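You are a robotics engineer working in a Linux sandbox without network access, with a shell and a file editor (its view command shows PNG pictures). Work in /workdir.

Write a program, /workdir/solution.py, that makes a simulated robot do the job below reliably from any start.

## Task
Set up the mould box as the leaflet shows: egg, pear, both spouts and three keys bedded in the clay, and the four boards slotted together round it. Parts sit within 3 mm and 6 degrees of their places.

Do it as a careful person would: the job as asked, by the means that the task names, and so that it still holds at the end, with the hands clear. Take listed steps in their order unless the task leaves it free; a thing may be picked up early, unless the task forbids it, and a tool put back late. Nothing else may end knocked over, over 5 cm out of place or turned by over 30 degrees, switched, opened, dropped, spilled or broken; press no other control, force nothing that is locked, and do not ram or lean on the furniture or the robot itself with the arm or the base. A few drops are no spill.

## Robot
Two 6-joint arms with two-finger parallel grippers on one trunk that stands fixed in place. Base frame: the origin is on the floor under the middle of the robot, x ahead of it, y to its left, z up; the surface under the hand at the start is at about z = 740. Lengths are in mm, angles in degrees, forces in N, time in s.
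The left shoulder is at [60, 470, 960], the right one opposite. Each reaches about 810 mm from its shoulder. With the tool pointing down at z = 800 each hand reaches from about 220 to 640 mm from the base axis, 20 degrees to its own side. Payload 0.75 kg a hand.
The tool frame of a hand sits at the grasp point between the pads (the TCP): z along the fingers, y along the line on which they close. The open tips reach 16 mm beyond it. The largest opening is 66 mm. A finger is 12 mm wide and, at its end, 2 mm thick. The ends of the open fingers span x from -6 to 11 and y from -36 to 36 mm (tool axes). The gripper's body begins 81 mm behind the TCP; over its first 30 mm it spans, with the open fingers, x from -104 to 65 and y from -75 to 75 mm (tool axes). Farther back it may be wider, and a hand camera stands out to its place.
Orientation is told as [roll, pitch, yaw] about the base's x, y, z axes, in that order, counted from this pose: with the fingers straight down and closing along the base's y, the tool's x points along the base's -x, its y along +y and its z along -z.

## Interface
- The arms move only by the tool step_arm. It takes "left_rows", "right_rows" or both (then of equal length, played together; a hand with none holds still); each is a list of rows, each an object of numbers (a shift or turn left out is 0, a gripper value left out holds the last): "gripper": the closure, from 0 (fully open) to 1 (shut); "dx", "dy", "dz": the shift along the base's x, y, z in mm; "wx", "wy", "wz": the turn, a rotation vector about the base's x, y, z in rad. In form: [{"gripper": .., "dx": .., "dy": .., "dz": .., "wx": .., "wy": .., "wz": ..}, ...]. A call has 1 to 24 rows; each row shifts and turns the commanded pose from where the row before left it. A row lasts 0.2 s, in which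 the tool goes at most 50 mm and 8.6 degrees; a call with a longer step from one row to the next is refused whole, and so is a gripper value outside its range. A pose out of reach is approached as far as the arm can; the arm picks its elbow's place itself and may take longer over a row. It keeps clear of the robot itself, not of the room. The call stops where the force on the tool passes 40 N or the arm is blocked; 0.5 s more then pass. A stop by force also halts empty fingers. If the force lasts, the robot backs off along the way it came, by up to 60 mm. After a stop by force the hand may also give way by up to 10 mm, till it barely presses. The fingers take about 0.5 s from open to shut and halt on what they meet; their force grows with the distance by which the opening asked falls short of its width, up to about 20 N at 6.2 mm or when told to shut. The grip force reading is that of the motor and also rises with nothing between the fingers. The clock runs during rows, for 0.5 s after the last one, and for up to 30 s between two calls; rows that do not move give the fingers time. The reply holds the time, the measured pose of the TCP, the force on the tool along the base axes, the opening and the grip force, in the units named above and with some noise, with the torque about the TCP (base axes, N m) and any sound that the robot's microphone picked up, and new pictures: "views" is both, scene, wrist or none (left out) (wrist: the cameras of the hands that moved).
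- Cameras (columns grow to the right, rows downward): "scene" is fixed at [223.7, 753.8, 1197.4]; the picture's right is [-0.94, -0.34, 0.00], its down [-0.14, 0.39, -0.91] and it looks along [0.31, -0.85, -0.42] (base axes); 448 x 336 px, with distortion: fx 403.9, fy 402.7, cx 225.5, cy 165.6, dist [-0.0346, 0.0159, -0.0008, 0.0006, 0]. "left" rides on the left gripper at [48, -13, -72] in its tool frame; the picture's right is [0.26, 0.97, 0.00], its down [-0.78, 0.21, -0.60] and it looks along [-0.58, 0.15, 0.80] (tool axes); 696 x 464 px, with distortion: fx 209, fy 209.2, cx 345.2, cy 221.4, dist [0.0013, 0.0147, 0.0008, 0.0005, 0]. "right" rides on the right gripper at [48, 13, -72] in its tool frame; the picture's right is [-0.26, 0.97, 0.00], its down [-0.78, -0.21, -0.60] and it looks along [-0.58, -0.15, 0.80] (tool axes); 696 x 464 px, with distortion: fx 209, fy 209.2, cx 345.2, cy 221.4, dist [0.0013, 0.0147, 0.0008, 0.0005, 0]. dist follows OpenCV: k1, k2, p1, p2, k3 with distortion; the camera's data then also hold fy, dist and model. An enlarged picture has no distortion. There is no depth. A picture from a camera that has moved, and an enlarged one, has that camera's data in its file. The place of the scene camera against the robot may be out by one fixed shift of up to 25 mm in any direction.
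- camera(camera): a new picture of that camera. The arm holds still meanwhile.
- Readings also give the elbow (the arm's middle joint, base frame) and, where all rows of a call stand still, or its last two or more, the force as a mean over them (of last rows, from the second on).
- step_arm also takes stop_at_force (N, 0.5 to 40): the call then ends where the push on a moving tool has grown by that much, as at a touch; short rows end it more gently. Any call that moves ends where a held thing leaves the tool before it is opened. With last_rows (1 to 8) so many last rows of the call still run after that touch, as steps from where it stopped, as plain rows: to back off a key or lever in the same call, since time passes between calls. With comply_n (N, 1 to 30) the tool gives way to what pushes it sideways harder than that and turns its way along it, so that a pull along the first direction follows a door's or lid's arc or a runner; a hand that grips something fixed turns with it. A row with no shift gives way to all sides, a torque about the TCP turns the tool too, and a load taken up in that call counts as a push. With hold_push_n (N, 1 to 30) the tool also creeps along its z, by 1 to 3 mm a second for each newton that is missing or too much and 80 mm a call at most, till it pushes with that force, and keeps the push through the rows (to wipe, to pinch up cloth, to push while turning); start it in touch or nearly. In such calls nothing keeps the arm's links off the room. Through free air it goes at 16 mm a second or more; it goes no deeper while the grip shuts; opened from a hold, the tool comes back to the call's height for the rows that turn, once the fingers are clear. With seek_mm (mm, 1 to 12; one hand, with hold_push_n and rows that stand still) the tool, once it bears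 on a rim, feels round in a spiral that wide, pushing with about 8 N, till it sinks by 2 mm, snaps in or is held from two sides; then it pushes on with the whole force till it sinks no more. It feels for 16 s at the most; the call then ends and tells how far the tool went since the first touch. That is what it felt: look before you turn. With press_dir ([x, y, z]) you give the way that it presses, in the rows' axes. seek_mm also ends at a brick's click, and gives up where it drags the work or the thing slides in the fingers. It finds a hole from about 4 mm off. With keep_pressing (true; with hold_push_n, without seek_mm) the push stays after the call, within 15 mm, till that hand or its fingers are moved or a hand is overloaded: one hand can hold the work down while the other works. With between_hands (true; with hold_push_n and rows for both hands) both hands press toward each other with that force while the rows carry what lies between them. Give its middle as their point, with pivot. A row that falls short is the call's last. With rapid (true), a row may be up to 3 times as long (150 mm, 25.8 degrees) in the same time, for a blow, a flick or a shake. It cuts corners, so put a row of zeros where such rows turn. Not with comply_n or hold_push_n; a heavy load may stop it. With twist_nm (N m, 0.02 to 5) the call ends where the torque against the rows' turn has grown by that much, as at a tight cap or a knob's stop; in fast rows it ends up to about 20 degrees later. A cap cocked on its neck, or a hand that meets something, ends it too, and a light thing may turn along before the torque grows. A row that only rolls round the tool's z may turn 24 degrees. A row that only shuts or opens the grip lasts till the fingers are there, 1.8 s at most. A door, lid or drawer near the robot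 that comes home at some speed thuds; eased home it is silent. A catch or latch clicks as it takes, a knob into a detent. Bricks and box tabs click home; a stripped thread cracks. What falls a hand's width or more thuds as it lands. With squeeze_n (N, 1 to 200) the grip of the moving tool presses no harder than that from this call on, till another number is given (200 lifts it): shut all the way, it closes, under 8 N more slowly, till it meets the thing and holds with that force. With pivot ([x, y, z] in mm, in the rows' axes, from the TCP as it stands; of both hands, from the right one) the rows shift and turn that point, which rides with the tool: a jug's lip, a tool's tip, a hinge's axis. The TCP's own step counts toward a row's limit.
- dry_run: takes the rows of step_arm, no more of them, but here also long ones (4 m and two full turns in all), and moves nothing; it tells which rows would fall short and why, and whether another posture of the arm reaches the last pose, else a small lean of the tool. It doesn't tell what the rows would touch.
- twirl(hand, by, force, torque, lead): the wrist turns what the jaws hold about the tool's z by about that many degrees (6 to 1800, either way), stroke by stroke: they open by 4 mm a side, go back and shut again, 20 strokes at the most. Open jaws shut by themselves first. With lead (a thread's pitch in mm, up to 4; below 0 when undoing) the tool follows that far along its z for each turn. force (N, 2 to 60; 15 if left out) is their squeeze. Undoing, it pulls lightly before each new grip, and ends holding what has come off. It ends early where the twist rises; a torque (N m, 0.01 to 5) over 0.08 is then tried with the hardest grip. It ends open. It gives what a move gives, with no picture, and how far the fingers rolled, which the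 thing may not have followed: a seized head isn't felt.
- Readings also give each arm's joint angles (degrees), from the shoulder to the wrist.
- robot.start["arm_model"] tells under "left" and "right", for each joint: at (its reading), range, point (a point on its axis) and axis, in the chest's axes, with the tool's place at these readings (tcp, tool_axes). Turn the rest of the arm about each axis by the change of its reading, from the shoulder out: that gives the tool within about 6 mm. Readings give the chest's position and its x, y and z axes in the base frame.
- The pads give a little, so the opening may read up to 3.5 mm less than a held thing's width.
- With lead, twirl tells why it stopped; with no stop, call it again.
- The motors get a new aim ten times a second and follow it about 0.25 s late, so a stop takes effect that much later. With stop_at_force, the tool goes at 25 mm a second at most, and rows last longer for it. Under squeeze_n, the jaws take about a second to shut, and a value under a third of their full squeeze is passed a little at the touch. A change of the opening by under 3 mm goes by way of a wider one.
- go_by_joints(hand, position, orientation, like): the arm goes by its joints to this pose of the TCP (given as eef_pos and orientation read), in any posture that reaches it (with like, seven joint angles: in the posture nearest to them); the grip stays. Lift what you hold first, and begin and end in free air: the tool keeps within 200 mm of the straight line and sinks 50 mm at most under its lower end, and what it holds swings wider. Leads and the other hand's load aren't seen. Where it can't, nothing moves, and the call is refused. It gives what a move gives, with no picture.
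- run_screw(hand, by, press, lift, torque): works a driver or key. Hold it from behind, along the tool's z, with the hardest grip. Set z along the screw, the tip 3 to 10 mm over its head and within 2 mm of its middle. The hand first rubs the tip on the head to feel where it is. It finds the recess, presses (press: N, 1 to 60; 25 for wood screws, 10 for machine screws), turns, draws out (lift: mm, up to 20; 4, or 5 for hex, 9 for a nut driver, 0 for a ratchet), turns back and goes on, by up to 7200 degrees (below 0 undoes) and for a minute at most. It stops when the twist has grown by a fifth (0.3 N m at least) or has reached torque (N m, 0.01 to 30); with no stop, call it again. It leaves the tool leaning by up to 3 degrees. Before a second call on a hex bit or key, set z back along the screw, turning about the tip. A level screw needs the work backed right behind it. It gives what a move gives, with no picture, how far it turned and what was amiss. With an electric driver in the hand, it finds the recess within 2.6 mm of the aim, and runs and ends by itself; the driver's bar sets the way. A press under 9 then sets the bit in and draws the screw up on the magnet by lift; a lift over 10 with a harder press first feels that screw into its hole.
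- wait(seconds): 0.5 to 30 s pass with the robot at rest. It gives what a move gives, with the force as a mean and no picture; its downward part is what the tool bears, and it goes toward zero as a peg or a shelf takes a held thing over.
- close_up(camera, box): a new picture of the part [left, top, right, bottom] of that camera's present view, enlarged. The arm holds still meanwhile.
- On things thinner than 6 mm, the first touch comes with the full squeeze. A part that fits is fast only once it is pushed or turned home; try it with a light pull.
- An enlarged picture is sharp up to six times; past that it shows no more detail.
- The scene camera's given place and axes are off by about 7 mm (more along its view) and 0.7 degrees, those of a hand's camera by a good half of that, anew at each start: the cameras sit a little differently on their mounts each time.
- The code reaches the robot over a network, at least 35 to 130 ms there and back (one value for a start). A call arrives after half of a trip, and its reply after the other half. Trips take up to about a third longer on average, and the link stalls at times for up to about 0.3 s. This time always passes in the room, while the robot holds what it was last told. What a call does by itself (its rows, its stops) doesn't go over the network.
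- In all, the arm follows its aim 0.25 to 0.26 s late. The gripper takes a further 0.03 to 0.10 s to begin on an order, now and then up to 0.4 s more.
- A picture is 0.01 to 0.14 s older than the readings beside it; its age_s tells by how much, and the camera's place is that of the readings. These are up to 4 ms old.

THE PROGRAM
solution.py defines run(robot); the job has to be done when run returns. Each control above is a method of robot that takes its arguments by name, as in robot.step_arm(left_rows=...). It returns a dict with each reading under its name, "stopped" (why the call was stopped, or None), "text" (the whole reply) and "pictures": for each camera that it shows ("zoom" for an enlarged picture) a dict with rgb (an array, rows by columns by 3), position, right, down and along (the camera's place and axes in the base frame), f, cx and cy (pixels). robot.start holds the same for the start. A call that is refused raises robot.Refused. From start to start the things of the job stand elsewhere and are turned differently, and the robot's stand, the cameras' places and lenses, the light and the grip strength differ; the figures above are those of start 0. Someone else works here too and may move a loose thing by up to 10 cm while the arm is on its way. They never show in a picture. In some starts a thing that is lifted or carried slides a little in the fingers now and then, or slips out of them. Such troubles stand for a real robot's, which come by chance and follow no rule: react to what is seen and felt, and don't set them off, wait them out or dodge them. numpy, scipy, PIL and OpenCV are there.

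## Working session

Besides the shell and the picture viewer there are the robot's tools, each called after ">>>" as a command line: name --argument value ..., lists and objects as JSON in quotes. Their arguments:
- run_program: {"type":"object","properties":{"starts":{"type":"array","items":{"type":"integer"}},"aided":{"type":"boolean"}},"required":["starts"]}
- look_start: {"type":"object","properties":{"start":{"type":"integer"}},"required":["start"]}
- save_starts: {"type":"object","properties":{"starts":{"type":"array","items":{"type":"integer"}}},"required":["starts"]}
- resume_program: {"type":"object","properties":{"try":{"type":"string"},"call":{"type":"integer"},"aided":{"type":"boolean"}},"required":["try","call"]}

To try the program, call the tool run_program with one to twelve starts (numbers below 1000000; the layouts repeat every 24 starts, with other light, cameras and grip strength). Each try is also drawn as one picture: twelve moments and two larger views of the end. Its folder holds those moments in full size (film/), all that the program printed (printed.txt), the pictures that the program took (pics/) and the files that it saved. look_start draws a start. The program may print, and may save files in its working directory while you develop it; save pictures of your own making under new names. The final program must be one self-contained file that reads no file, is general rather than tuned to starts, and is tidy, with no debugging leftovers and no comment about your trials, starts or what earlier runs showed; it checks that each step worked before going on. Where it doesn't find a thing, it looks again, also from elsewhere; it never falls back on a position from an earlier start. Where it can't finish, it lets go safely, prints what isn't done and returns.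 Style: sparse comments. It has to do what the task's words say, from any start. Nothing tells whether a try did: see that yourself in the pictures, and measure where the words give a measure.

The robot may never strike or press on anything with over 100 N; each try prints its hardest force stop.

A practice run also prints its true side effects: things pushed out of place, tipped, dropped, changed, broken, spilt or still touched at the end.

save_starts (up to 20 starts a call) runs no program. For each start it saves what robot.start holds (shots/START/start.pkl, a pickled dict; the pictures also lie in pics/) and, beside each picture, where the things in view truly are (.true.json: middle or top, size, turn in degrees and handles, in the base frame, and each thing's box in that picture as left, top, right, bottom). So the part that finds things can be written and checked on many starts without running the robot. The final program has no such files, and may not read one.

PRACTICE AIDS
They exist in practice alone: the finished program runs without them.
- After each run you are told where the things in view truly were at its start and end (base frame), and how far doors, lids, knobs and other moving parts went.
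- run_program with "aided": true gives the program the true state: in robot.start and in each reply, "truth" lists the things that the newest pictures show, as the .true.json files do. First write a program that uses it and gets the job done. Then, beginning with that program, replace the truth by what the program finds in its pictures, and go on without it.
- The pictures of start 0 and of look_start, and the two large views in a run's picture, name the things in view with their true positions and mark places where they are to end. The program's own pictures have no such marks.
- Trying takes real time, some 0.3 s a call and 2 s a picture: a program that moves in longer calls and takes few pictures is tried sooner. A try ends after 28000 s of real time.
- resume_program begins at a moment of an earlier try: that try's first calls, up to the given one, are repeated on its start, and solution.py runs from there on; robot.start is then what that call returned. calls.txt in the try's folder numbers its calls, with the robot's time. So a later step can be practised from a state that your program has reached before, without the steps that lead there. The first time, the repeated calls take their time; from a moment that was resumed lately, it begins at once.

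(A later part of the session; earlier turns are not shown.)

```bash
cd /workdir; cat dev/p8_world.py
```

```text
# ------------------------------------------------------ what the robot knows

# Where the hands look out from: x, y to the hand's own side, z, and the lean.
LOOKOUTS = ((340, 230, 1030, 0), (500, 230, 1020, 5), (520, 300, 1000, 25), (300, 430, 1000, -10),
            (400, 60, 1030, 10), (280, 150, 1000, -20), (500, 480, 1000, 15))
PARK = (330, 450, 1150, 15)
CLAY_MIDDLE = frame(40 * Z)
STOCK = {"egg": 1, "pear": 1, "spout": 2, "key": 3}


class World:
    def __init__(self, robot):
        self.robot, self.arms = robot, [Arm(robot, hand) for hand in HANDS]
        self.mould, self.rack, self.rack_home, self.filled = None, None, None, [0, 1, 2, 3]
        data = robot.start["pictures"]["scene"]
        self.scene, self.scene_cast, self.scene_known = camera_frame(data), colour_cast(data["rgb"]), False
        self.things, self.fixtures, self.free = [], [PLATFORM], np.zeros(GRID.shape[:2], bool)

    def bodies(self, skip=None):
        held = [arm.held for arm in self.arms]
        return [t.body for t in (self.mould, self.rack, *self.things) if t and t is not skip and t not in held] + self.fixtures

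    def riders(self, base):
        return [t for t in self.things if (t.place if base is self.mould else t.slot) is not None]

    def relocate(self, base, pose):
        for thing in self.riders(base):
            thing.pose = pose @ inv(base.pose) @ thing.pose
        base.pose = pose

    def forget(self, thing):
        """Drop a thing that is no longer where it was seen; with a board in the rack, the whole rack."""
        if thing.slot is not None:
            self.rack = None
        self.things = [t for t in self.things if t is not thing and (self.rack or t.slot is None)]

    def other(self, arm):
        return self.arms[arm is self.arms[0]]

    def post(self, arm, x, y, z, lean):
        return frame((x, y * np.sign(SHOULDER[arm.hand][1]), z), hand_axes(0, lean * DEG))

    def park(self, arm):
        home = self.post(arm, *PARK)
        if norm(arm.target[:3, 3] - home[:3, 3]) > 20:
            arm.travel(home, self.bodies())

    def go(self, arm, T, gap=None):
        other = self.other(arm)
        side, at = np.sign(SHOULDER[other.hand][1]), other.target[:3, 3]
        if side * (at[1] - T[1, 3]) < 330 or side * at[1] < 200 or at[2] < 950:
            self.park(other)
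        arm.travel(T, self.bodies(), gap)

    # Calibration

    def find_fingers(self, arm):
        """Correct the camera's place on the hand by where it sees the open fingers."""
        for lookout in LOOKOUTS:
            view = arm.look_at(apply(arm.pose, 2 * Z), 42)
            view.blockers = []
            fit = best_fit([view], fingers(view.gap), [view.tool @ frame(step) for step in (0 * X, 4 * X, -4 * X, 4 * Z, -4 * Z)],
                           [4, 4, 4, 0.005, 0.005, 0.005], 10)
            if fit.support > 0.6:
                arm.mount = inv(fit.pose) @ view.pose
                return
            self.go(arm, self.post(arm, *lookout))
        raise Trouble(f"the {arm.hand} camera doesn't show its fingers")

    def built(self):
        """The mould with what is known to sit in it."""
        return Group([(MOULD, np.eye(4))] + [(t.shape, inv(self.mould.pose) @ t.pose) for t in self.riders(self.mould) if t.seated])

    def fit_mould(self, view, guesses, rough=False):
        blockers = [t.body for t in self.things if not t.seated]
        sigma, reach = ([15, 15, 15, 0.05, 0.05, 0.07], 35) if rough else ([3, 3, 3, 0.012, 0.012, 0.015], 8)
        return best_fit([view], self.built(), guesses, sigma, reach, blockers, 40, 2 if rough else 0.7)

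    def search_mould(self, view):
        guesses = [pose @ frame(R=rot(Z * turn * np.pi / 2)) for pose in match_pattern([view], MOULD_PATTERN, 1) for turn in range(4)]
        return self.fit_mould(view, guesses, True) if guesses else None

    def solve(self, sightings):
        """The joints' zero errors, and the mould's place on the table, that explain all sightings of it."""
        def adopt(x):
            for arm, part in zip(self.arms, x[3:].reshape(2, 12)):
                arm.offsets, arm.extra = part[:6], nudge(part[6:])
            return flat(*x[:3])

        def misses(x):
            back = inv(adopt(x) @ CLAY_MIDDLE)
            return np.concatenate([weight @ as_six(back @ arm.frame_at(q) @ arm.mount @ seen) for arm, q, seen, weight in sightings]
                                  + [x[3:] / scale[3:]])

        scale = np.r_[20, 20, 0.05, np.tile(np.r_[np.array([1.5, 1, 1.5, 3, 3, 4]) * DEG, 1, 1, 2, [0.5 * DEG] * 3], 2)]
        start = np.r_[self.mould.pose[:2, 3], heading(self.mould.pose[:3, 0]),
                      np.concatenate([np.r_[arm.offsets, as_six(arm.extra)] for arm in self.arms])]
        self.mould.pose = adopt(least_squares(misses, start, x_scale=scale, loss="soft_l1", f_scale=2.0, max_nfev=15).x)

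    def calibrate(self):
        views = []
        for number, lookout in enumerate(LOOKOUTS):
            for arm in self.arms:
                self.go(arm, self.post(arm, *lookout), OPEN)
                if number == 0:
                    self.find_fingers(arm)
                views.append(arm.look())
            scene = Picture(self.robot.camera(camera="scene")["pictures"]["scene"], self.scene, self.scene_cast)
            scene.blockers = self.arms[0].limbs + self.arms[1].limbs
            guesses = match_pattern(views + [scene], MOULD_PATTERN, 1)
            if guesses:
                self.mould = Thing("mould", guesses[0])
                try:
                    return views + self.study_mould()
                except Trouble:
                    self.mould = None
        raise Trouble("the mould was not found")

    def study_mould(self):
        views, sightings, tall = [], [], [(solid(((0, 900), (-700, 700), (0, TABLE + 100))), np.eye(4))]
        self.fixtures += tall
        try:
            for arm in self.arms:
                tried, count = [arm.goal], 0
                while count < 5:
                    frames, cost = viewpoints(arm, apply(self.mould.pose, 40 * Z), 240, self.bodies())
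                    if len(tried) > count + 4 or not len(frames):
                        raise Trouble("the mould doesn't show clearly")
                    q = inverse(arm.hand, frames)[0]
                    novelty = np.min([norm((q - other) * [2, 2, 2, 1.5, 1.5, 0.5]) for other in tried], 0)
                    choice = (cost - 4 * np.minimum(novelty, 1.3) * (count > 0) + 0.4 * abs(q - arm.goal).max(1)**2
                              + 5 * (novelty < 0.3)).argmin()
                    self.go(arm, frames[choice])
                    tried.append(arm.goal)
                    view = arm.look()
                    fit = self.fit_mould(view, [self.mould.pose], True) if count else None
                    if not fit or fit.support < 0.68:
                        fit = self.search_mould(view)
                    views.append(view)
                    if fit and fit.support > 0.62:
                        if sightings and angle(fit.pose[:3, 0], self.mould.pose[:3, 0]) > 30 * DEG:
                            continue
                        noise = fit.covariance + np.diag(np.r_[[0.7] * 3, [0.2 * DEG] * 3]**2)
                        sightings.append((arm, view.q, inv(view.pose) @ fit.pose @ CLAY_MIDDLE, np.linalg.inv(np.linalg.cholesky(noise))))
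                        if len(sightings) == 1:
                            self.mould.pose = fit.pose
                        self.solve(sightings)
                        count += 1
        finally:
            self.fixtures.pop()
        return views

    # Taking stock

    def level_under(self, view, pixel):
        for height, half in ((CLAY_TOP, (CLAY_X, CLAY_Y)), (SLATE_TOP, (110, 100))):
            if (abs(apply(inv(self.mould.pose), view.on_level(pixel, TABLE + height + 10))[:2]) < half).all():
                return TABLE + height
        return TABLE

    def shows(self, arm, point, radius):
        eye = arm.pose @ arm.mount
        p = apply(inv(eye), point)
        ring = point + radius * np.r_[np.eye(3), -np.eye(3)]
        return (norm(p) < 430 and (abs(p[:2]) < p[2] * np.array([1.1, 0.85])).all() and eye[2, 3] - point[2] > 0.75 * norm(p)
                and not hidden(eye[:3, 3], ring, [(fingers(round(arm.gap)), arm.pose)], 2).any())

    def face(self, point, distance):
        """Bring the handiest camera to look at a point."""
        options = []
        for arm in self.arms:
            for far in (distance, 1.4 * distance):
                frames, cost = viewpoints(arm, point, far, self.bodies())
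                if len(frames) and not arm.held:
                    cost = cost + abs(inverse(arm.hand, frames)[0] - arm.goal).max(1) + (far > distance)
                    options.append((cost.min(), arm, frames[cost.argmin()]))
        if not options:
            raise Trouble("no hand can look there")
        _, arm, T = min(options, key=lambda option: option[0])
        self.go(arm, T, OPEN)
        return arm

    def identify(self, view, kind, point, blockers):
        pixels = [pixel for _, pixel in blobs(view, kind)] or [view.project(point)]
        pixel = min(pixels, key=lambda pixel: norm(pixel - view.project(point)))
        fit = fit_resting(view, kind, pixel, self.level_under(view, pixel), blockers)
        return fit if fit.support > 0.7 and fit.seen > 2.5 * PARTS[kind].size else None

    def lacking(self, kind):
        return STOCK[kind] - sum(thing.kind == kind for thing in self.things)

    def gather_parts(self, views, refuted, least):
        for kind in STOCK:
            clues = []
            for view in views if self.lacking(kind) else ():
                for weight, pixel in blobs(view, kind):
                    point = view.on_level(pixel, self.level_under(view, pixel) + (SPOUT_HIGH if kind == "spout" else RESTS[kind][0][0]))
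                    if not hidden(view.eye, point[None], [t.body for t in self.things if t.kind in BOARDS], 8)[0]:
                        clues.append((weight, point))
            ranked = [(sum(w for w, other in clues if norm(other - point) < 18) + weight, point) for weight, point in clues]
            for weight, point in sorted(ranked, key=lambda clue: -clue[0]):
                known = [t.pose[:3, 3] for t in self.things if t.kind == kind] + refuted[kind]
                if not self.lacking(kind) or weight < least or any(norm(point - other) < 22 for other in known):
                    continue
                near = [arm for arm in self.arms if self.shows(arm, point, PARTS[kind].size)]
                try:
                    arm = near[0] if near else self.face(point, 300)
                except Trouble:
                    continue
                fit = self.identify(arm.look_at(point, PARTS[kind].size + 22), kind, point, self.bodies())
                if fit and all(norm(fit.pose[:3, 3] - t.pose[:3, 3]) > 14 for t in self.things):
                    self.things.append(Thing(kind, fit.pose))
                    if kind == "spout" and abs(fit.pose[2, 3] - TABLE - SPOUT_HIGH) < 4:
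                        self.fixtures.append((SPOUT_STAND, flat(*fit.pose[:2, 3], heading(fit.pose[:3, 2]))))
                else:
                    refuted[kind].append(point)

    def fit_rack(self, view, guesses):
        """The rack with the boards that should be in it; it looks much the same one slot along, so that is tried too."""
        shape = Group([(RACK, np.eye(4))] + [(BOARDS[RACKED[slot][0]], RACKED[slot][1]) for slot in self.filled])
        others = [t.body for t in (self.mould, *self.things) if t.slot is None]
        fit = best_fit([view], shape, [near for pose in guesses for near in around(pose, 14)], [10, 10, 3, 0.01, 0.01, 0.07], 20, others, 70)
        for _ in range(2):
            rivals = [best_fit([view], shape, [fit.pose @ flat(0, y, turn, 0)], [3, 3, 2, 0.01, 0.01, 0.02], 6, others, 70)
                      for y in (-46, 0, 46) for turn in (0, np.pi)]
            fit = max([fit] + rivals, key=lambda fit: fit.seen * (fit.support - 0.4))
        return fit

    def sight_rack(self, guess):
        """Look at the rack from above; true if it is about there."""
        for _ in range(2):
            view = self.face(apply(guess, 50 * Z), 320).look()
            fit = self.fit_rack(view, [guess] + match_pattern([view], rack_pattern(self.filled), 2))
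            guess, moved = flat(*fit.pose[:2, 3], heading(fit.pose[:3, 0])), norm(fit.pose[:2, 3] - guess[:2, 3])
            if moved < 35 or fit.support < 0.4:
                break
        if fit.support < 0.5 or fit.seen < 400:
            return False
        self.rack = Thing("rack", guess)
        self.rack_home = guess if self.rack_home is None else self.rack_home
        self.things = [t for t in self.things if t.slot is None] + [Thing(RACKED[s][0], guess @ RACKED[s][1], s) for s in self.filled]
        return True

    def gather_boards(self, views):
        return self.rack or any(map(self.sight_rack, match_pattern(views, rack_pattern(self.filled), 2)))

    def take_stock(self, earlier=()):
        """Look round till every thing of the job is known."""
        views, refuted = list(earlier), {kind: [] for kind in STOCK}
        for view in views:
            view.refresh()
        for number, lookout in enumerate(LOOKOUTS):
            if not (earlier and number == 0):
                for arm in self.arms:
                    self.go(arm, self.post(arm, *lookout), OPEN)
                    views.append(arm.look())
                self.gather_boards(views)
                self.gather_parts(views, refuted, 0.9 if number < 3 else 0.4 if number < 6 else 0.1)
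                if self.rack and not any(map(self.lacking, STOCK)):
                    break
        for view in views:
            self.free |= from_above(view, "table", 0)[0] > 0.6

    # Close looks

    def spectacle(self, arm):
        return 0.55 * apply(self.mould.pose, 30 * Z) + 0.45 * (arm.pose[:3, 3] - 30 * Z)

    def watch(self, arm):
        """Bring the other hand's camera to where it sees this hand's load from the side, and the mould with it."""
        other, point, bodies = self.other(arm), self.spectacle(arm), self.bodies() + arm.limbs + [arm.held.body]
        if other.watching or other.held:
            return
        found = [viewpoints(other, point, distance, bodies, slant) for distance in (340, 440) for slant in (0.45, 0.9)]
        frames, cost = (np.concatenate(part) for part in zip(*found))
        sights = point - (frames @ other.mount)[:, :3, 3]
        elbow, wrist, tip = arm.joint_points
        spine = np.r_[np.linspace(elbow, wrist, 6), np.linspace(wrist, tip, 5)]
        apart = np.min([norm((frames @ [0, 0, -back, 1])[:, None, :3] - spine).min(1) for back in (0, 100, 200)], 0)
        cost += (12 * (1 - abs(unit(sights) @ arm.pose[:3, 1]))**2 + norm(sights) / 150 + beyond(unit(sights)[:, 2], -0.6, 0.1)
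                 + beyond(-apart, -300, 30) + 0.3 * abs(inverse(other.hand, frames)[0] - other.goal).max(1))
        cost[(apart < 240) | (frames[:, 2, 3] < TABLE + 130)] = np.inf
        if np.isfinite(cost).any():
            other.travel(frames[cost.argmin()], bodies, OPEN)
            other.watching = True
            self.detail = log("watch", cost.min(), apart[cost.argmin()], sights[cost.argmin()], tool(frames[cost.argmin()]))

    def from_aside(self, arm, mould):
        """The watching hand's picture, or else the fixed camera's, placed so that the mould has this pose; none if it's hidden."""
        other = self.other(arm)
        if other.watching:
            picture, limbs = other.look_at(self.spectacle(arm), 135), arm.limbs
        else:
            data = enlarge(self.robot, "scene", self.scene, apply(mould, 55 * Z), 85 if self.scene_known else 130)
            picture, limbs = Picture(data, self.scene, self.scene_cast), arm.limbs + other.limbs
        own, rough = picture.blockers, not (other.watching or self.scene_known)
        picture.blockers = own + limbs
        fit = self.fit_mould(picture, around(mould, 20 if rough else 4), rough)
        if fit.support < 0.6 or fit.seen < 350:
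            return []
        move = mould @ inv(fit.pose)
        picture.pose, picture.blockers = move @ picture.pose, [(shape, move @ pose) for shape, pose in own] + limbs
        if not other.watching:
            self.scene, self.scene_known = picture.pose, True
        return [picture]

    def sight_mould(self, view):
        """The mould's pose as this view has it."""
        fit = self.fit_mould(view, around(self.mould.pose, 4))
        if fit.support < 0.6:
            fit = max([fit, self.fit_mould(view, around(self.mould.pose, 25), True), self.search_mould(view) or fit],
                      key=lambda fit: fit.support)
        if fit.support < 0.55 or fit.seen < 150:
            raise Trouble("the mould doesn't show clearly")
        self.relocate(self.mould, flat(*apply(fit.pose, 40 * Z)[:2], heading(fit.pose[:3, 0])))
        return fit.pose

    def fit_held(self, arm, views):
        """Update how the hand holds its thing: much as it was taken, unless it shows to have slid."""
        thing, tool = arm.held, arm.pose
        about = tool @ frame((PAD_X, 0, TIP - 3))
        sigma = [1.5, 0.5, 1.5, 0.012, 0.02, 0.012] if thing.kind in BOARDS else [2, 0.5, 2, 0.012, 0.03, 0.05]
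        loose = [5, 0.5, 5, 0.012, 0.1, 0.012] if thing.kind in BOARDS else [3, 0.7, 3, 0.05, 0.12, 0.12]
        if thing.kind == "key":
            sigma[3:] = 0.006, 0.008, 0.02
        best = Fit(views, thing.shape, tool @ inv(arm.taken), sigma, 5, self.bodies(), about)
        for x, z, pitch in ((0, 0, 0), (0, 0, 0.2), (0, 0, -0.2), (0, 5, 0), (5, 0, 0), (-5, 0, 0), (0, 0, 0.45), (0, 0, -0.45)):
            if best.support < 0.8:
                start = about @ nudge(np.array([x, 0, z, 0, pitch, 0])) @ inv(about) @ tool @ inv(arm.grasp)
                fit = Fit(views, thing.shape, start, loose, 10, self.bodies(), about)
                if fit.support > best.support + 0.06:
                    best, arm.taken = fit, inv(fit.pose) @ tool
        if best.support < 0.45:
            raise Trouble(f"the {thing.kind} doesn't show in the hand")
        thing.pose, arm.grasp = best.pose, inv(best.pose) @ tool
        return best

    def refit(self, arm, thing):
        """Look again at a thing that is to be picked up."""
        others = self.bodies(thing)
        if thing.kind in BOARDS:
            guesses = around(thing.pose, 6) + around(thing.pose, 14)[1:]
            fit = best_fit([arm.look()], thing.shape, guesses, [3, 2, 0.5, 0.02, 0.005, 0.02], 8, others, enough=0.75)
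            fit = fit if fit.support > 0.5 else None
        else:
            view = arm.look_at(thing.pose[:3, 3], thing.shape.size + 22)
            fit = self.identify(view, thing.kind, thing.pose[:3, 3], others)
            if not fit or fit.support < 0.9:
                local = Fit([view], thing.shape, thing.pose, [3, 3, 3, 0.08, 0.08, 1e-3], 6, others)
                fit = local if local.support > (fit.support if fit else 0.7) else fit
        if not fit:
            self.forget(thing)
            raise Trouble(f"the {thing.kind} is not where it was")
        pose = nearest_turn(thing.kind, fit.pose, thing.pose)
        if thing.slot is not None:
            rack = pose @ inv(RACKED[thing.slot][1])
            self.relocate(self.rack, flat(*rack[:2, 3], heading(rack[:3, 0])))
        thing.pose = pose
        self.detail = log("refit support", fit.support, fit.seen)
```

```bash
cd /workdir; cat dev/p4_things.py dev/p5_plan.py dev/p7_find.py
```

```text
# ------------------------------------------------------- the things of the job

SLATE_TOP, BATTEN_TOP, CLAY_TOP = 18.0, 34.0, 46.0
CLAY_X, CLAY_Y = 68.0, 58.0
KEY_HOLES = ((0, 44), (54, -44), (-54, -44))
EGG_BED = ((30, 8), (24.3, 16.2), (18, 19.9), (10, 21), (2.5, 20.3), (-5, 18.9), (-12.5, 15.9), (-19, 10.9), (-24, 5))
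PEAR_BED = ((30, 8), (25.3, 17.6), (18.5, 21.7), (10, 21.9), (2, 19.2), (-5.5, 15.2), (-13.5, 11.8), (-21.5, 10.4), (-28, 5.6))


def rectangle(x0, x1, y0, y1):
    return [(x0, y0), (x1, y0), (x1, y1), (x0, y1)]


def block(shape, x, y, z, material, spacing=4.0):
    shape.prism(rectangle(*x, *y), (X, Y, Z), *z, material, spacing)
    shape.piece(corners(x, y, z))


def mould_shape():
    """Origin on the table; the spouts' grooves open toward +y."""
    shape = Faceted()
    block(shape, (-110, 110), (-100, 100), (0, SLATE_TOP), "slate", 7)
    for y in ((68.5, 80.5), (-80.5, -68.5)):
        block(shape, (-50, 50), y, (SLATE_TOP, BATTEN_TOP), "wood")
    plan = [(-CLAY_X, -CLAY_Y), (CLAY_X, -CLAY_Y)] + [(x, CLAY_Y) for x in (CLAY_X, 44, 16, -16, -44, -CLAY_X)]
    shape.prism(plan, (X, Y, Z), SLATE_TOP, CLAY_TOP, "clay", skip=lambda p: p[2] > 40 and abs(abs(p[0]) - 30) < 1)
    shape.piece(corners((-CLAY_X, CLAY_X), (-CLAY_Y, CLAY_Y), (SLATE_TOP, CLAY_TOP)))
    for x, bed in ((-30, EGG_BED), (30, PEAR_BED)):
        side = [(CLAY_Y, 14), *bed]
        shape.hollow([(x - r, y) for y, r in side] + [(x + r, y) for y, r in side[::-1]], CLAY_TOP, "clay")
    for x, y in KEY_HOLES:
        shape.hollow([(x + 6.1 * np.cos(t), y + 6.1 * np.sin(t)) for t in np.linspace(0, 2 * np.pi, 15)], CLAY_TOP, "clay")
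    return shape


MOULD = mould_shape()

# Small parts turn about z, which runs to the blunt end, the spout's wide end or the key's dome.
PARTS = {
    "egg": Turned([(-26, 0), (-26, 4), (-22, 10), (-15.5, 15), (-8, 17.9), (-0.5, 19.5), (7, 20), (14.8, 18.9),
                   (21.2, 15.2), (26.1, 7), (26.1, 0)], "white"),
    "pear": Turned([(-28, 0), (-27.9, 4.7), (-22.5, 9.3), (-14.5, 10.8), (-9, 12.4), (-5, 14.9), (1, 18.3), (9, 21),
                    (17.4, 20.7), (21.1, 19), (24.2, 16.5), (28.1, 7), (28.1, 0)], "green", cuts=(-14.5, -9, -5)),
    "spout": Turned([(-13.6, 0), (-13.6, 7.15), (13.6, 13.15), (13.6, 0)], "yellow"),
    "key": Turned([(-13.1, 0), (-13.1, 4.5), (-11.8, 5.7), (-3.11, 5.7), (-3.1, 9.6), (4, 9.5), (8, 8.2), (11.2, 5.2), (13, 1.8), (13.1, 0)],
                  "red", cuts=(-3.11,)),
}
THICK, HIGH = 9.0, 80.0
LONG_AT, SHORT_AT, SLOT = 63.25, 73.25, 5.5


def board_shape(half, slot, up, material):
    """Origin in the middle, x along it and z up."""
    shape = Faceted()
    notch = [(SLOT + 1.5, 40), (SLOT, 37), (SLOT, -0.5), (-SLOT, -0.5), (-SLOT, 37), (-SLOT - 1.5, 40)]
    plan = [(-half, -40), (half, -40), (half, 40), *[(s * slot + x, z) for s in (1, -1) for x, z in notch], (-half, 40)]
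    shape.prism([(up * x, up * z) for x, z in plan], (X, Z, Y), -THICK / 2, THICK / 2, material)
    for x, z in (((-half, half), (-40, -0.5)), ((SLOT - slot, slot - SLOT), (-0.5, 40)),
                 ((slot + SLOT, half), (-0.5, 40)), ((-half, -slot - SLOT), (-0.5, 40))):
        shape.piece(corners(x, (-THICK / 2, THICK / 2), up * np.array(z)))
    shape.stress = 1.7 * X
    return shape


def solid(*boxes):
    shape = Faceted()
    for box in boxes:
        shape.piece(corners(*box))
    return shape


def rack_shape():
    shape = solid(((-40, 40), (-90, 90), (0, 8)), ((-40, 40), (-84.3, 84.3), (8, 28)))
    ribs = [pose[1, 3] + side * 10.3 for _, pose in RACKED[::-1] for side in (1, -1)]
    comb = [(y + dy, z) for y in ribs for dy, z in ((5, 8), (5, 28), (-5, 28), (-5, 8))]
    shape.prism([(-90, 0), (90, 0), (90, 8), *comb, (-90, 8)], (Y, Z, X), -40, 40, "wood")
    shape.rows = [row for row in shape.rows if abs(row[0]) > 39.9 or abs(row[1]) > 84]
    return shape


BOARDS = {"long": board_shape(94, SHORT_AT, 1, "white"), "short": board_shape(84, LONG_AT, -1, "wood")}
RACKED = [(kind, frame((0, y, 48))) for kind, y in (("long", -69), ("short", -23), ("long", 23), ("short", 69))]
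RACK = rack_shape()
SHAPES = {"mould": MOULD, "rack": RACK, **PARTS, **BOARDS}
PLATFORM = (solid(((-400, 175), (-700, 700), (0, 890))), np.eye(4))

LYING, ACROSS = rot(-X * np.pi / 2), rot(Z * np.pi / 2)
# The leaflet's order, in the mould's frame.
PLACES = [("egg", frame((-30, 3, CLAY_TOP), LYING)), ("pear", frame((30, 1, CLAY_TOP), LYING)),
          *[("spout", frame((x, 44, CLAY_TOP), LYING)) for x in (-30, 30)],
          *[("key", frame((x, y, CLAY_TOP + 4))) for x, y in KEY_HOLES],
          *[("long", frame((0, y, SLATE_TOP + HIGH / 2))) for y in (LONG_AT, -LONG_AT)],
          *[("short", frame((x, 0, SLATE_TOP + HIGH / 2), ACROSS)) for x in (SHORT_AT, -SHORT_AT)]]
# How a thing rests on a flat top: the height of its middle, and its axis' rise.
RESTS = {"egg": [(19, 17 * DEG)], "pear": [(17, 20 * DEG)], "spout": [(9.8, 12 * DEG)],
         "key": [(13, 90 * DEG), (9.5, 0)], "long": [(40, 90 * DEG)], "short": [(40, 90 * DEG)]}
SPOUT_HIGH = 34.0
SPOUT_STAND = solid(((-14, 14), (-14, 14), (0, 29)), ((-50, 50), (-70, 70), (0, 22)))


def resting(point, toward, rise):
    return frame(point, rot(Z * toward) @ rot(Y * (np.pi / 2 - rise)))


class Thing:
    def __init__(self, kind, pose, slot=None):
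        self.kind, self.pose, self.slot = kind, pose, slot
        self.place = self.seated = None

    @property
    def shape(self):
        return SHAPES[self.kind]

    @property
    def body(self):
        return self.shape, self.pose


# ----------------------------------------------------------------- the gripper

OPEN, TIP, PAD_X = 66.0, 16.0, 2.8
# A finger's sections: z, x from and to, and its inner and outer y beyond half the opening.
FINGER = np.array([(TIP, -2.3, 7.9, 0, 1.5), (-14.6, -13.2, 13.7, 3, 15.5), (-40, -29, 28, 3, 28), (-68, -29, 28, 3, 28)])
HOUSING = (((-25, 25), (-75, 75), (-92, -68)), ((-116, -60), (-30, 30), (-130, -88)),
           ((40, 65), (-34, 34), (-84, -62)), ((-45, 45), (-45, 45), (-200, -92)))
LENS = np.array([48.0, 0, -72])


def finger_section(z, gap, side):
    x0, x1, inner, outer = (np.interp(-z, -FINGER[:, 0], column) for column in FINGER.T[1:])
    return corners((x0, x1), side * (0.51 * gap + np.array([inner, outer])), [z])


@functools.cache
def fingers(gap):
    """The fingers as a camera sees them; only their ends' edges are known well."""
    shape = Faceted()
    for side in (-1, 1):
        sections = [finger_section(z, gap, side) for z in FINGER[:, 0]]
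        shape.convex(np.concatenate(sections[:2]), "black", 1.9)
        shape.piece(np.concatenate(sections[1:]))
    shape.rows = [row for row in shape.rows if row[2] > FINGER[1, 0] + 0.1]
    return shape


def with_margin(points, margin):
    return np.c_[points, np.broadcast_to(margin, len(points))]


@functools.cache
def finger_points(gap):
    sections = [finger_section(z, gap, side) for z in (16, 11, 5, -2, -10, -20, -30, -42) for side in (-1, 1)]
    points = np.concatenate([np.r_[s, (s[:2] + s[2:]) / 2] for s in sections])
    return with_margin(points, 0.06 * (TIP - points[:, 2]))


def housing_points():
    points = []
    for box in HOUSING:
        grid = corners(*(np.linspace(a, b, int(np.ceil((b - a) / 24)) + 1) for a, b in box))
        points.append(grid[(np.isclose(grid, [a for a, _ in box]) | np.isclose(grid, [b for _, b in box])).sum(1) >= 2])
    return with_margin(np.concatenate(points), 8.0)


HOUSING_POINTS = housing_points()
FOREARM_SHAPE = solid(((-40, 40), (-40, 40), (-30, FOREARM + 30)))
HOUSING_SHAPE = solid(*HOUSING)


# ------------------------------------------------------------------- planning

LONGEST = 598.0
# Where a thing is pinched: the place on its axis, its width there, and how far the tips reach past it.
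PINCH = {"egg": (5.0, 40, 5.0), "pear": (12.0, 42, 5.0), "spout": (1.0, 22, 1.5), "key": (0.5, 19, 2.5),
         "long": (40.0, THICK, 20.0), "short": (40.0, THICK, 20.0)}
# How far a thing goes straight down into its place.
STROKE = {"egg": 20, "pear": 20, "spout": 15, "key": 20, "long": 45, "short": 85}


def beyond(value, start, scale):
    return (np.maximum(value - start, 0) / scale)**2


def lifted(frames, height):
    frames = np.array(frames)
    frames[..., 2, 3] += height
    return frames


def strain(hand, frames):
    """How awkward these tool frames are for the arm; infinite where it can't take them."""
    q, span = inverse(hand, frames)
    room = np.minimum(q - JOINT_LOW, JOINT_HIGH - q).min(-1)
    cost = (beyond(span, 550, 25) + beyond(-q[..., 4], -35 * DEG, 12 * DEG) + beyond(q[..., 4], 100 * DEG, 8 * DEG)
            + beyond(abs(q[..., 3]), 60 * DEG, 30 * DEG) + beyond(-room, -12 * DEG, 7 * DEG))
    return np.where((span < LONGEST) & (room > 0) & (q[..., 4] > 15 * DEG) & (abs(q[..., 3]) < 115 * DEG), cost, np.inf)


def clearance(frames, points, bodies, floor=TABLE):
    """For each frame, the least room between its points (with their margins) and the bodies."""
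    room = np.zeros(len(frames))
    for i in range(0, len(frames), 200):
        part = frames[i:i + 200]
        placed = points[:, :3] @ part[:, :3, :3].transpose(0, 2, 1) + part[:, None, :3, 3]
        found = placed[..., 2] - floor
        for shape, pose in bodies:
            box = apply(pose, shape.tips)
            near = ((placed > box.min(0) - 35) & (placed < box.max(0) + 35)).all(-1)
            if near.any():
                found[near] = np.minimum(found[near], shape.distance(apply(inv(pose), placed[near])))
        room[i:i + 200] = (found - points[:, 3]).min(1)
    return room


def pinch(point, depth, pitch, flip):
    """The tool at a point of a thing, closing along its y and tipped by pitch from its -z."""
    return frame(point, rot(Y * pitch) @ rot(Z * flip) @ np.diag([-1.0, 1, -1])) @ frame((-PAD_X, 0, depth - TIP))


@functools.cache
def grasps(kind):
    """The ways to hold a thing, as tool frames in its own, and what speaks against each."""
    z, _, depth = PINCH[kind]
    if kind in BOARDS:
        ways = [((x, 0, z - depth), 0, pitch, beyond(abs(x), 0, 22))
                for x in range(-48, 49, 12) for pitch in np.arange(-56, 57, 7)]
    elif kind == "key":
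        ways = [((0, 0, z), depth, pitch, 0) for pitch in np.arange(0, 106, 5)]
    else:
        ways = [((0, 0, z), depth, pitch, 0) for pitch in np.arange(20, 161, 7)]
    frames = np.array([pinch(point, reach, pitch * DEG, flip) for point, reach, pitch, _ in ways for flip in (0, np.pi)])
    costs = np.repeat([way[3] for way in ways], 2)
    free = clearance(frames, HOUSING_POINTS, [(SHAPES[kind], np.eye(4))], -999) > 0
    return frames[free], costs[free]


@functools.cache
def turns(kind, step=8):
    """The turns that leave a thing as it was."""
    return np.array([frame(R=rot(Z * a * DEG)) for a in range(0, 360, 180 if kind in BOARDS else step)])


def nearest_turn(kind, pose, like):
    options = pose @ turns(kind, 1)
    return options[(options[:, :3, :3] * like[:3, :3]).sum((1, 2)).argmax()]


def backed(T, distance):
    return T @ frame(-distance * Z)


def rate(hand, kind, frames, bodies, placing):
    """The cost of taking or leaving a thing with the tool at these frames, and how much higher the fingers must stay."""
    shape, frames = frames.shape[:-2], frames.reshape(-1, 4, 4)
    lean = np.arccos(np.clip(-frames[:, 2, 2], -1, 1))
    sight = np.arcsin(frames[:, 2, :3] @ unit(LENS - [PAD_X, 0, 10]))
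    cost = beyond(lean, 0, 35 * DEG) + beyond(lean, 42 * DEG, 8 * DEG) + beyond(-sight, -50 * DEG, 18 * DEG if placing else 35 * DEG)
    cost[lean > 62 * DEG] = np.inf
    live = np.isfinite(cost)
    stroke = STROKE[kind] if placing else 30
    cost[live] += np.maximum(strain(hand, frames[live]), strain(hand, lifted(frames[live], stroke)))
    live, width = np.isfinite(cost), PINCH[kind][1]
    room = clearance(frames[live], HOUSING_POINTS, bodies)
    cost[live] += np.where(room > -3, beyond(-room, -8, 6), np.inf)
    live, raised = np.flatnonzero(np.isfinite(cost)), np.zeros(len(cost))
    points = np.r_[finger_points(width), finger_points(width + (6 if placing else 14))]
    best = np.full(len(live), np.inf)
    for height in range(0, 1 if kind in BOARDS else 5 if kind == "key" else 15 if placing else 7, 2):
        shortfall = (height / (6 if placing else 2))**2
        still = np.flatnonzero(best > shortfall)
        room = clearance(lifted(frames[live[still]], height), points, bodies)
        here = shortfall + np.where(room > -1, beyond(-room, -2, 1.5) if placing else beyond(-room, -5, 2.5), np.inf)
        raised[live[still[here < best[still]]]] = np.clip(height - room, 0, height)[here < best[still]]
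        best[still] = np.minimum(best[still], here)
    cost[live] += best
    return cost.reshape(shape), raised.reshape(shape)


def rate_grasps(hand, kind, pose, bodies, placing):
    """For each grasp of a thing at this pose, its least cost and the tool's frame for that."""
    frames = pose @ turns(kind)[None] @ grasps(kind)[0][:, None]
    cost, raised = rate(hand, kind, frames, bodies, placing)
    return cost.min(1) + grasps(kind)[1] / 2, lifted(frames, raised)[np.arange(len(frames)), cost.argmin(1)]


# -------------------------------------------------------------- finding things

CELL = 4.0
GRID = np.stack(np.meshgrid(np.arange(170, 830, CELL), np.arange(-640, 640, CELL), indexing="ij"), -1)
# Seen from above: material, level, and patches (x from, to, y from, to, weight).
MOULD_PATTERN = [("clay", CLAY_TOP, [(-CLAY_X, CLAY_X, -CLAY_Y, CLAY_Y, 2.0), (-100, 100, -90, 90, -1.6)]),
                 ("slate", SLATE_TOP, [(-110, 110, -100, 100, 0.8), (-75, 75, -70, 70, -0.4)])]


def rack_pattern(slots):
    boards = [(material, 80, [(-80, 80, pose[1, 3] - 9, pose[1, 3] + 9, 2 / (len(slots) + 1) * (1 if kind == own else -0.8))
                              for kind, pose in (RACKED[slot] for slot in slots)])
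              for material, own in (("white", "long"), ("wood", "short")) if slots]
    return boards + [("wood", 20, [(-40, 40, -88, 88, 0.7), (-60, 60, -115, 115, -0.6)])]


def from_above(view, material, height):
    """How much each cell at this height looks like the material, and whether the view shows it."""
    points = np.dstack([GRID, np.full(GRID.shape[:2], TABLE + height)])
    pixels = view.project(points)
    shown = view.inside(pixels) & (norm(points - view.eye) < 2.6 * (view.eye[2] - TABLE))
    shown[shown] = ~hidden(view.eye, points[shown], view.blockers, 1.5)
    return view.likeness(pixels, material) * shown, shown


def match_pattern(views, pattern, count):
    """The flat poses at which the pattern matches best."""
    maps = []
    for material, height, _ in pattern:
        found, shown = np.sum([from_above(view, material, height) for view in views], 0)
        maps.append(np.float32(found / (shown + 0.2)))
    around = np.stack(np.meshgrid(*[np.arange(-38, 39) * CELL] * 2, indexing="ij"), -1)
    matches = []
    for yaw in np.arange(0, 360, 6) * DEG:
        x, y = np.moveaxis(around @ rot(Z * yaw)[:2, :2], -1, 0)
        score = 0
        for found, (_, _, patches) in zip(maps, pattern):
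            masks = [((x > a) & (x < b) & (y > c) & (y < d), weight) for a, b, c, d, weight in patches]
            score += cv2.filter2D(found, -1, np.float32(sum(mask * weight / mask.sum() for mask, weight in masks)),
                                  borderType=cv2.BORDER_CONSTANT)
        matches.append((score.max(), yaw, GRID[np.unravel_index(score.argmax(), score.shape)]))
    chosen = []
    for score, yaw, at in sorted(matches, key=lambda match: -match[0]):
        if score > 0.15 and all(abs(wrap(yaw - other)) > 20 * DEG or norm(at - place) > 40 for other, place in chosen):
            chosen.append((yaw, at))
    return [flat(*at, yaw) for yaw, at in chosen[:count]]


def best_fit(views, shape, guesses, sigma, reach, blockers=(), lift=0.0, enough=2.0):
    best = None
    for guess in guesses:
        fit = Fit(views, shape, guess, sigma, reach, blockers, guess @ frame(lift * Z))
        if best is None or fit.support > best.support:
            best = fit
        if best.support > enough:
            break
    return best


def around(pose, distance):
    return [pose @ frame(distance * step) for step in (0 * X, Y, -Y, X, -X)]


def bumps(view, mask, radius):
    """The mask with its large patches, such as the leaflet, cut down to what juts out over the table."""
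    _, labels, stats, _ = cv2.connectedComponentsWithStats(mask)
    core = cv2.distanceTransform(np.uint8(likeness(view.tones, "table") < 0.5), cv2.DIST_L2, 5) > 1.6 * radius
    bulk = cv2.distanceTransform(np.uint8(~core), cv2.DIST_L2, 5) < 1.7 * radius
    return mask * ~(bulk & (stats[labels, cv2.CC_STAT_AREA] > 6 * radius**2))


def blobs(view, kind):
    """Patches that have a small part's colour and could have its size, each with how likely it is one."""
    shape = PARTS[kind]
    mask = np.uint8(likeness(view.tones, MATERIALS[shape.material]) > 0.45)
    girth = shape.profile[:, 1].max()
    radius = view.focal[0] * girth / (view.eye[2] - TABLE)
    if radius > 20:
        mask = cv2.morphologyEx(cv2.morphologyEx(mask, cv2.MORPH_CLOSE, np.ones((3, 3))), cv2.MORPH_OPEN, np.ones((5, 5)))
    if kind == "egg":
        mask = bumps(view, mask, radius)
    _, _, stats, middles = cv2.connectedComponentsWithStats(mask)
    ring = np.array([rot(Z * a)[0] for a in np.arange(16) * np.pi / 8]) * (shape.size + 16)
    found = []
    for (*_, width, height, area), middle in zip(stats[1:], middles[1:]):
        point = view.on_level(middle, TABLE + 20)
        p = apply(inv(view.pose), point)
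        share = area / (np.pi * (view.focal[0] * girth / p[2])**2 * norm(p) / p[2])
        if (0.2 < share < 2.6 and area > max(12, 0.35 * width * height) and (abs(point[:2] - [465, 0]) < [285, 600]).all()
                and norm(p) < 2.4 * (view.eye[2] - TABLE)):
            outside = view.project(point + ring)
            ground = np.maximum(view.likeness(outside, "table"), view.likeness(outside, "wood")).mean()
            found.append(((0.1 + ground) * np.exp(-np.log(share)**2 / 2), middle))
    return sorted(found, key=lambda blob: -blob[0])


def fit_resting(view, kind, pixel, level, blockers):
    """A small part's pose from where its middle shows, if it rests on this level or, for a spout, on its stand."""
    fits = []
    for height, rise in RESTS[kind] + [(SPOUT_HIGH, 0)] * (kind == "spout" and level == TABLE):
        point, upright = view.on_level(pixel, level + height), rise > 1
        sigma = [7, 7, 1, 0.01, 0.01, 1e-3] if upright else [7, 7, 1, 1e-3, 0.03, 0.25]
        for toward in [0] if upright else np.arange(10) * np.pi / 5:
            fits.append(Fit([view], PARTS[kind], resting(point, toward, rise), sigma, 8, blockers, frame(point, rot(Z * toward))))
    return max(fits, key=lambda fit: fit.support * min(fit.seen / (3 * PARTS[kind].size), 1))


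@functools.cache
def attitudes():
    return np.array([hand_axes(yaw * DEG, lean * DEG, toward * DEG) for yaw in range(-180, 180, 15)
                     for lean in (0, 15, 28, 40) for toward in (range(-90, 91, 30) if lean else [0])])


def viewpoints(arm, point, distance, bodies, slant=0.15):
    """Tool frames from which the hand's camera has the point in clear view, with their costs."""
    sight = unit([-slant, -np.sign(arm.mount[1, 3]) * 0.12 * np.hypot(slant, 1), 1])
    frames = np.tile(np.eye(4), (len(attitudes()), 1, 1))
    frames[:, :3, :3], frames[:, :3, 3] = attitudes(), point - attitudes() @ (arm.mount[:3, 3] + distance * sight)
    cost = strain(arm.hand, frames) + beyond(np.arccos(-attitudes()[:, 2] @ sight), slant - 0.15, 35 * DEG)
    live = np.isfinite(cost) & (frames[:, 0, 3] < 690)
    frames, cost = frames[live], cost[live]
    clear = clearance(frames, np.r_[HOUSING_POINTS, finger_points(OPEN)], bodies) > 30
    return frames[clear], cost[clear]
```

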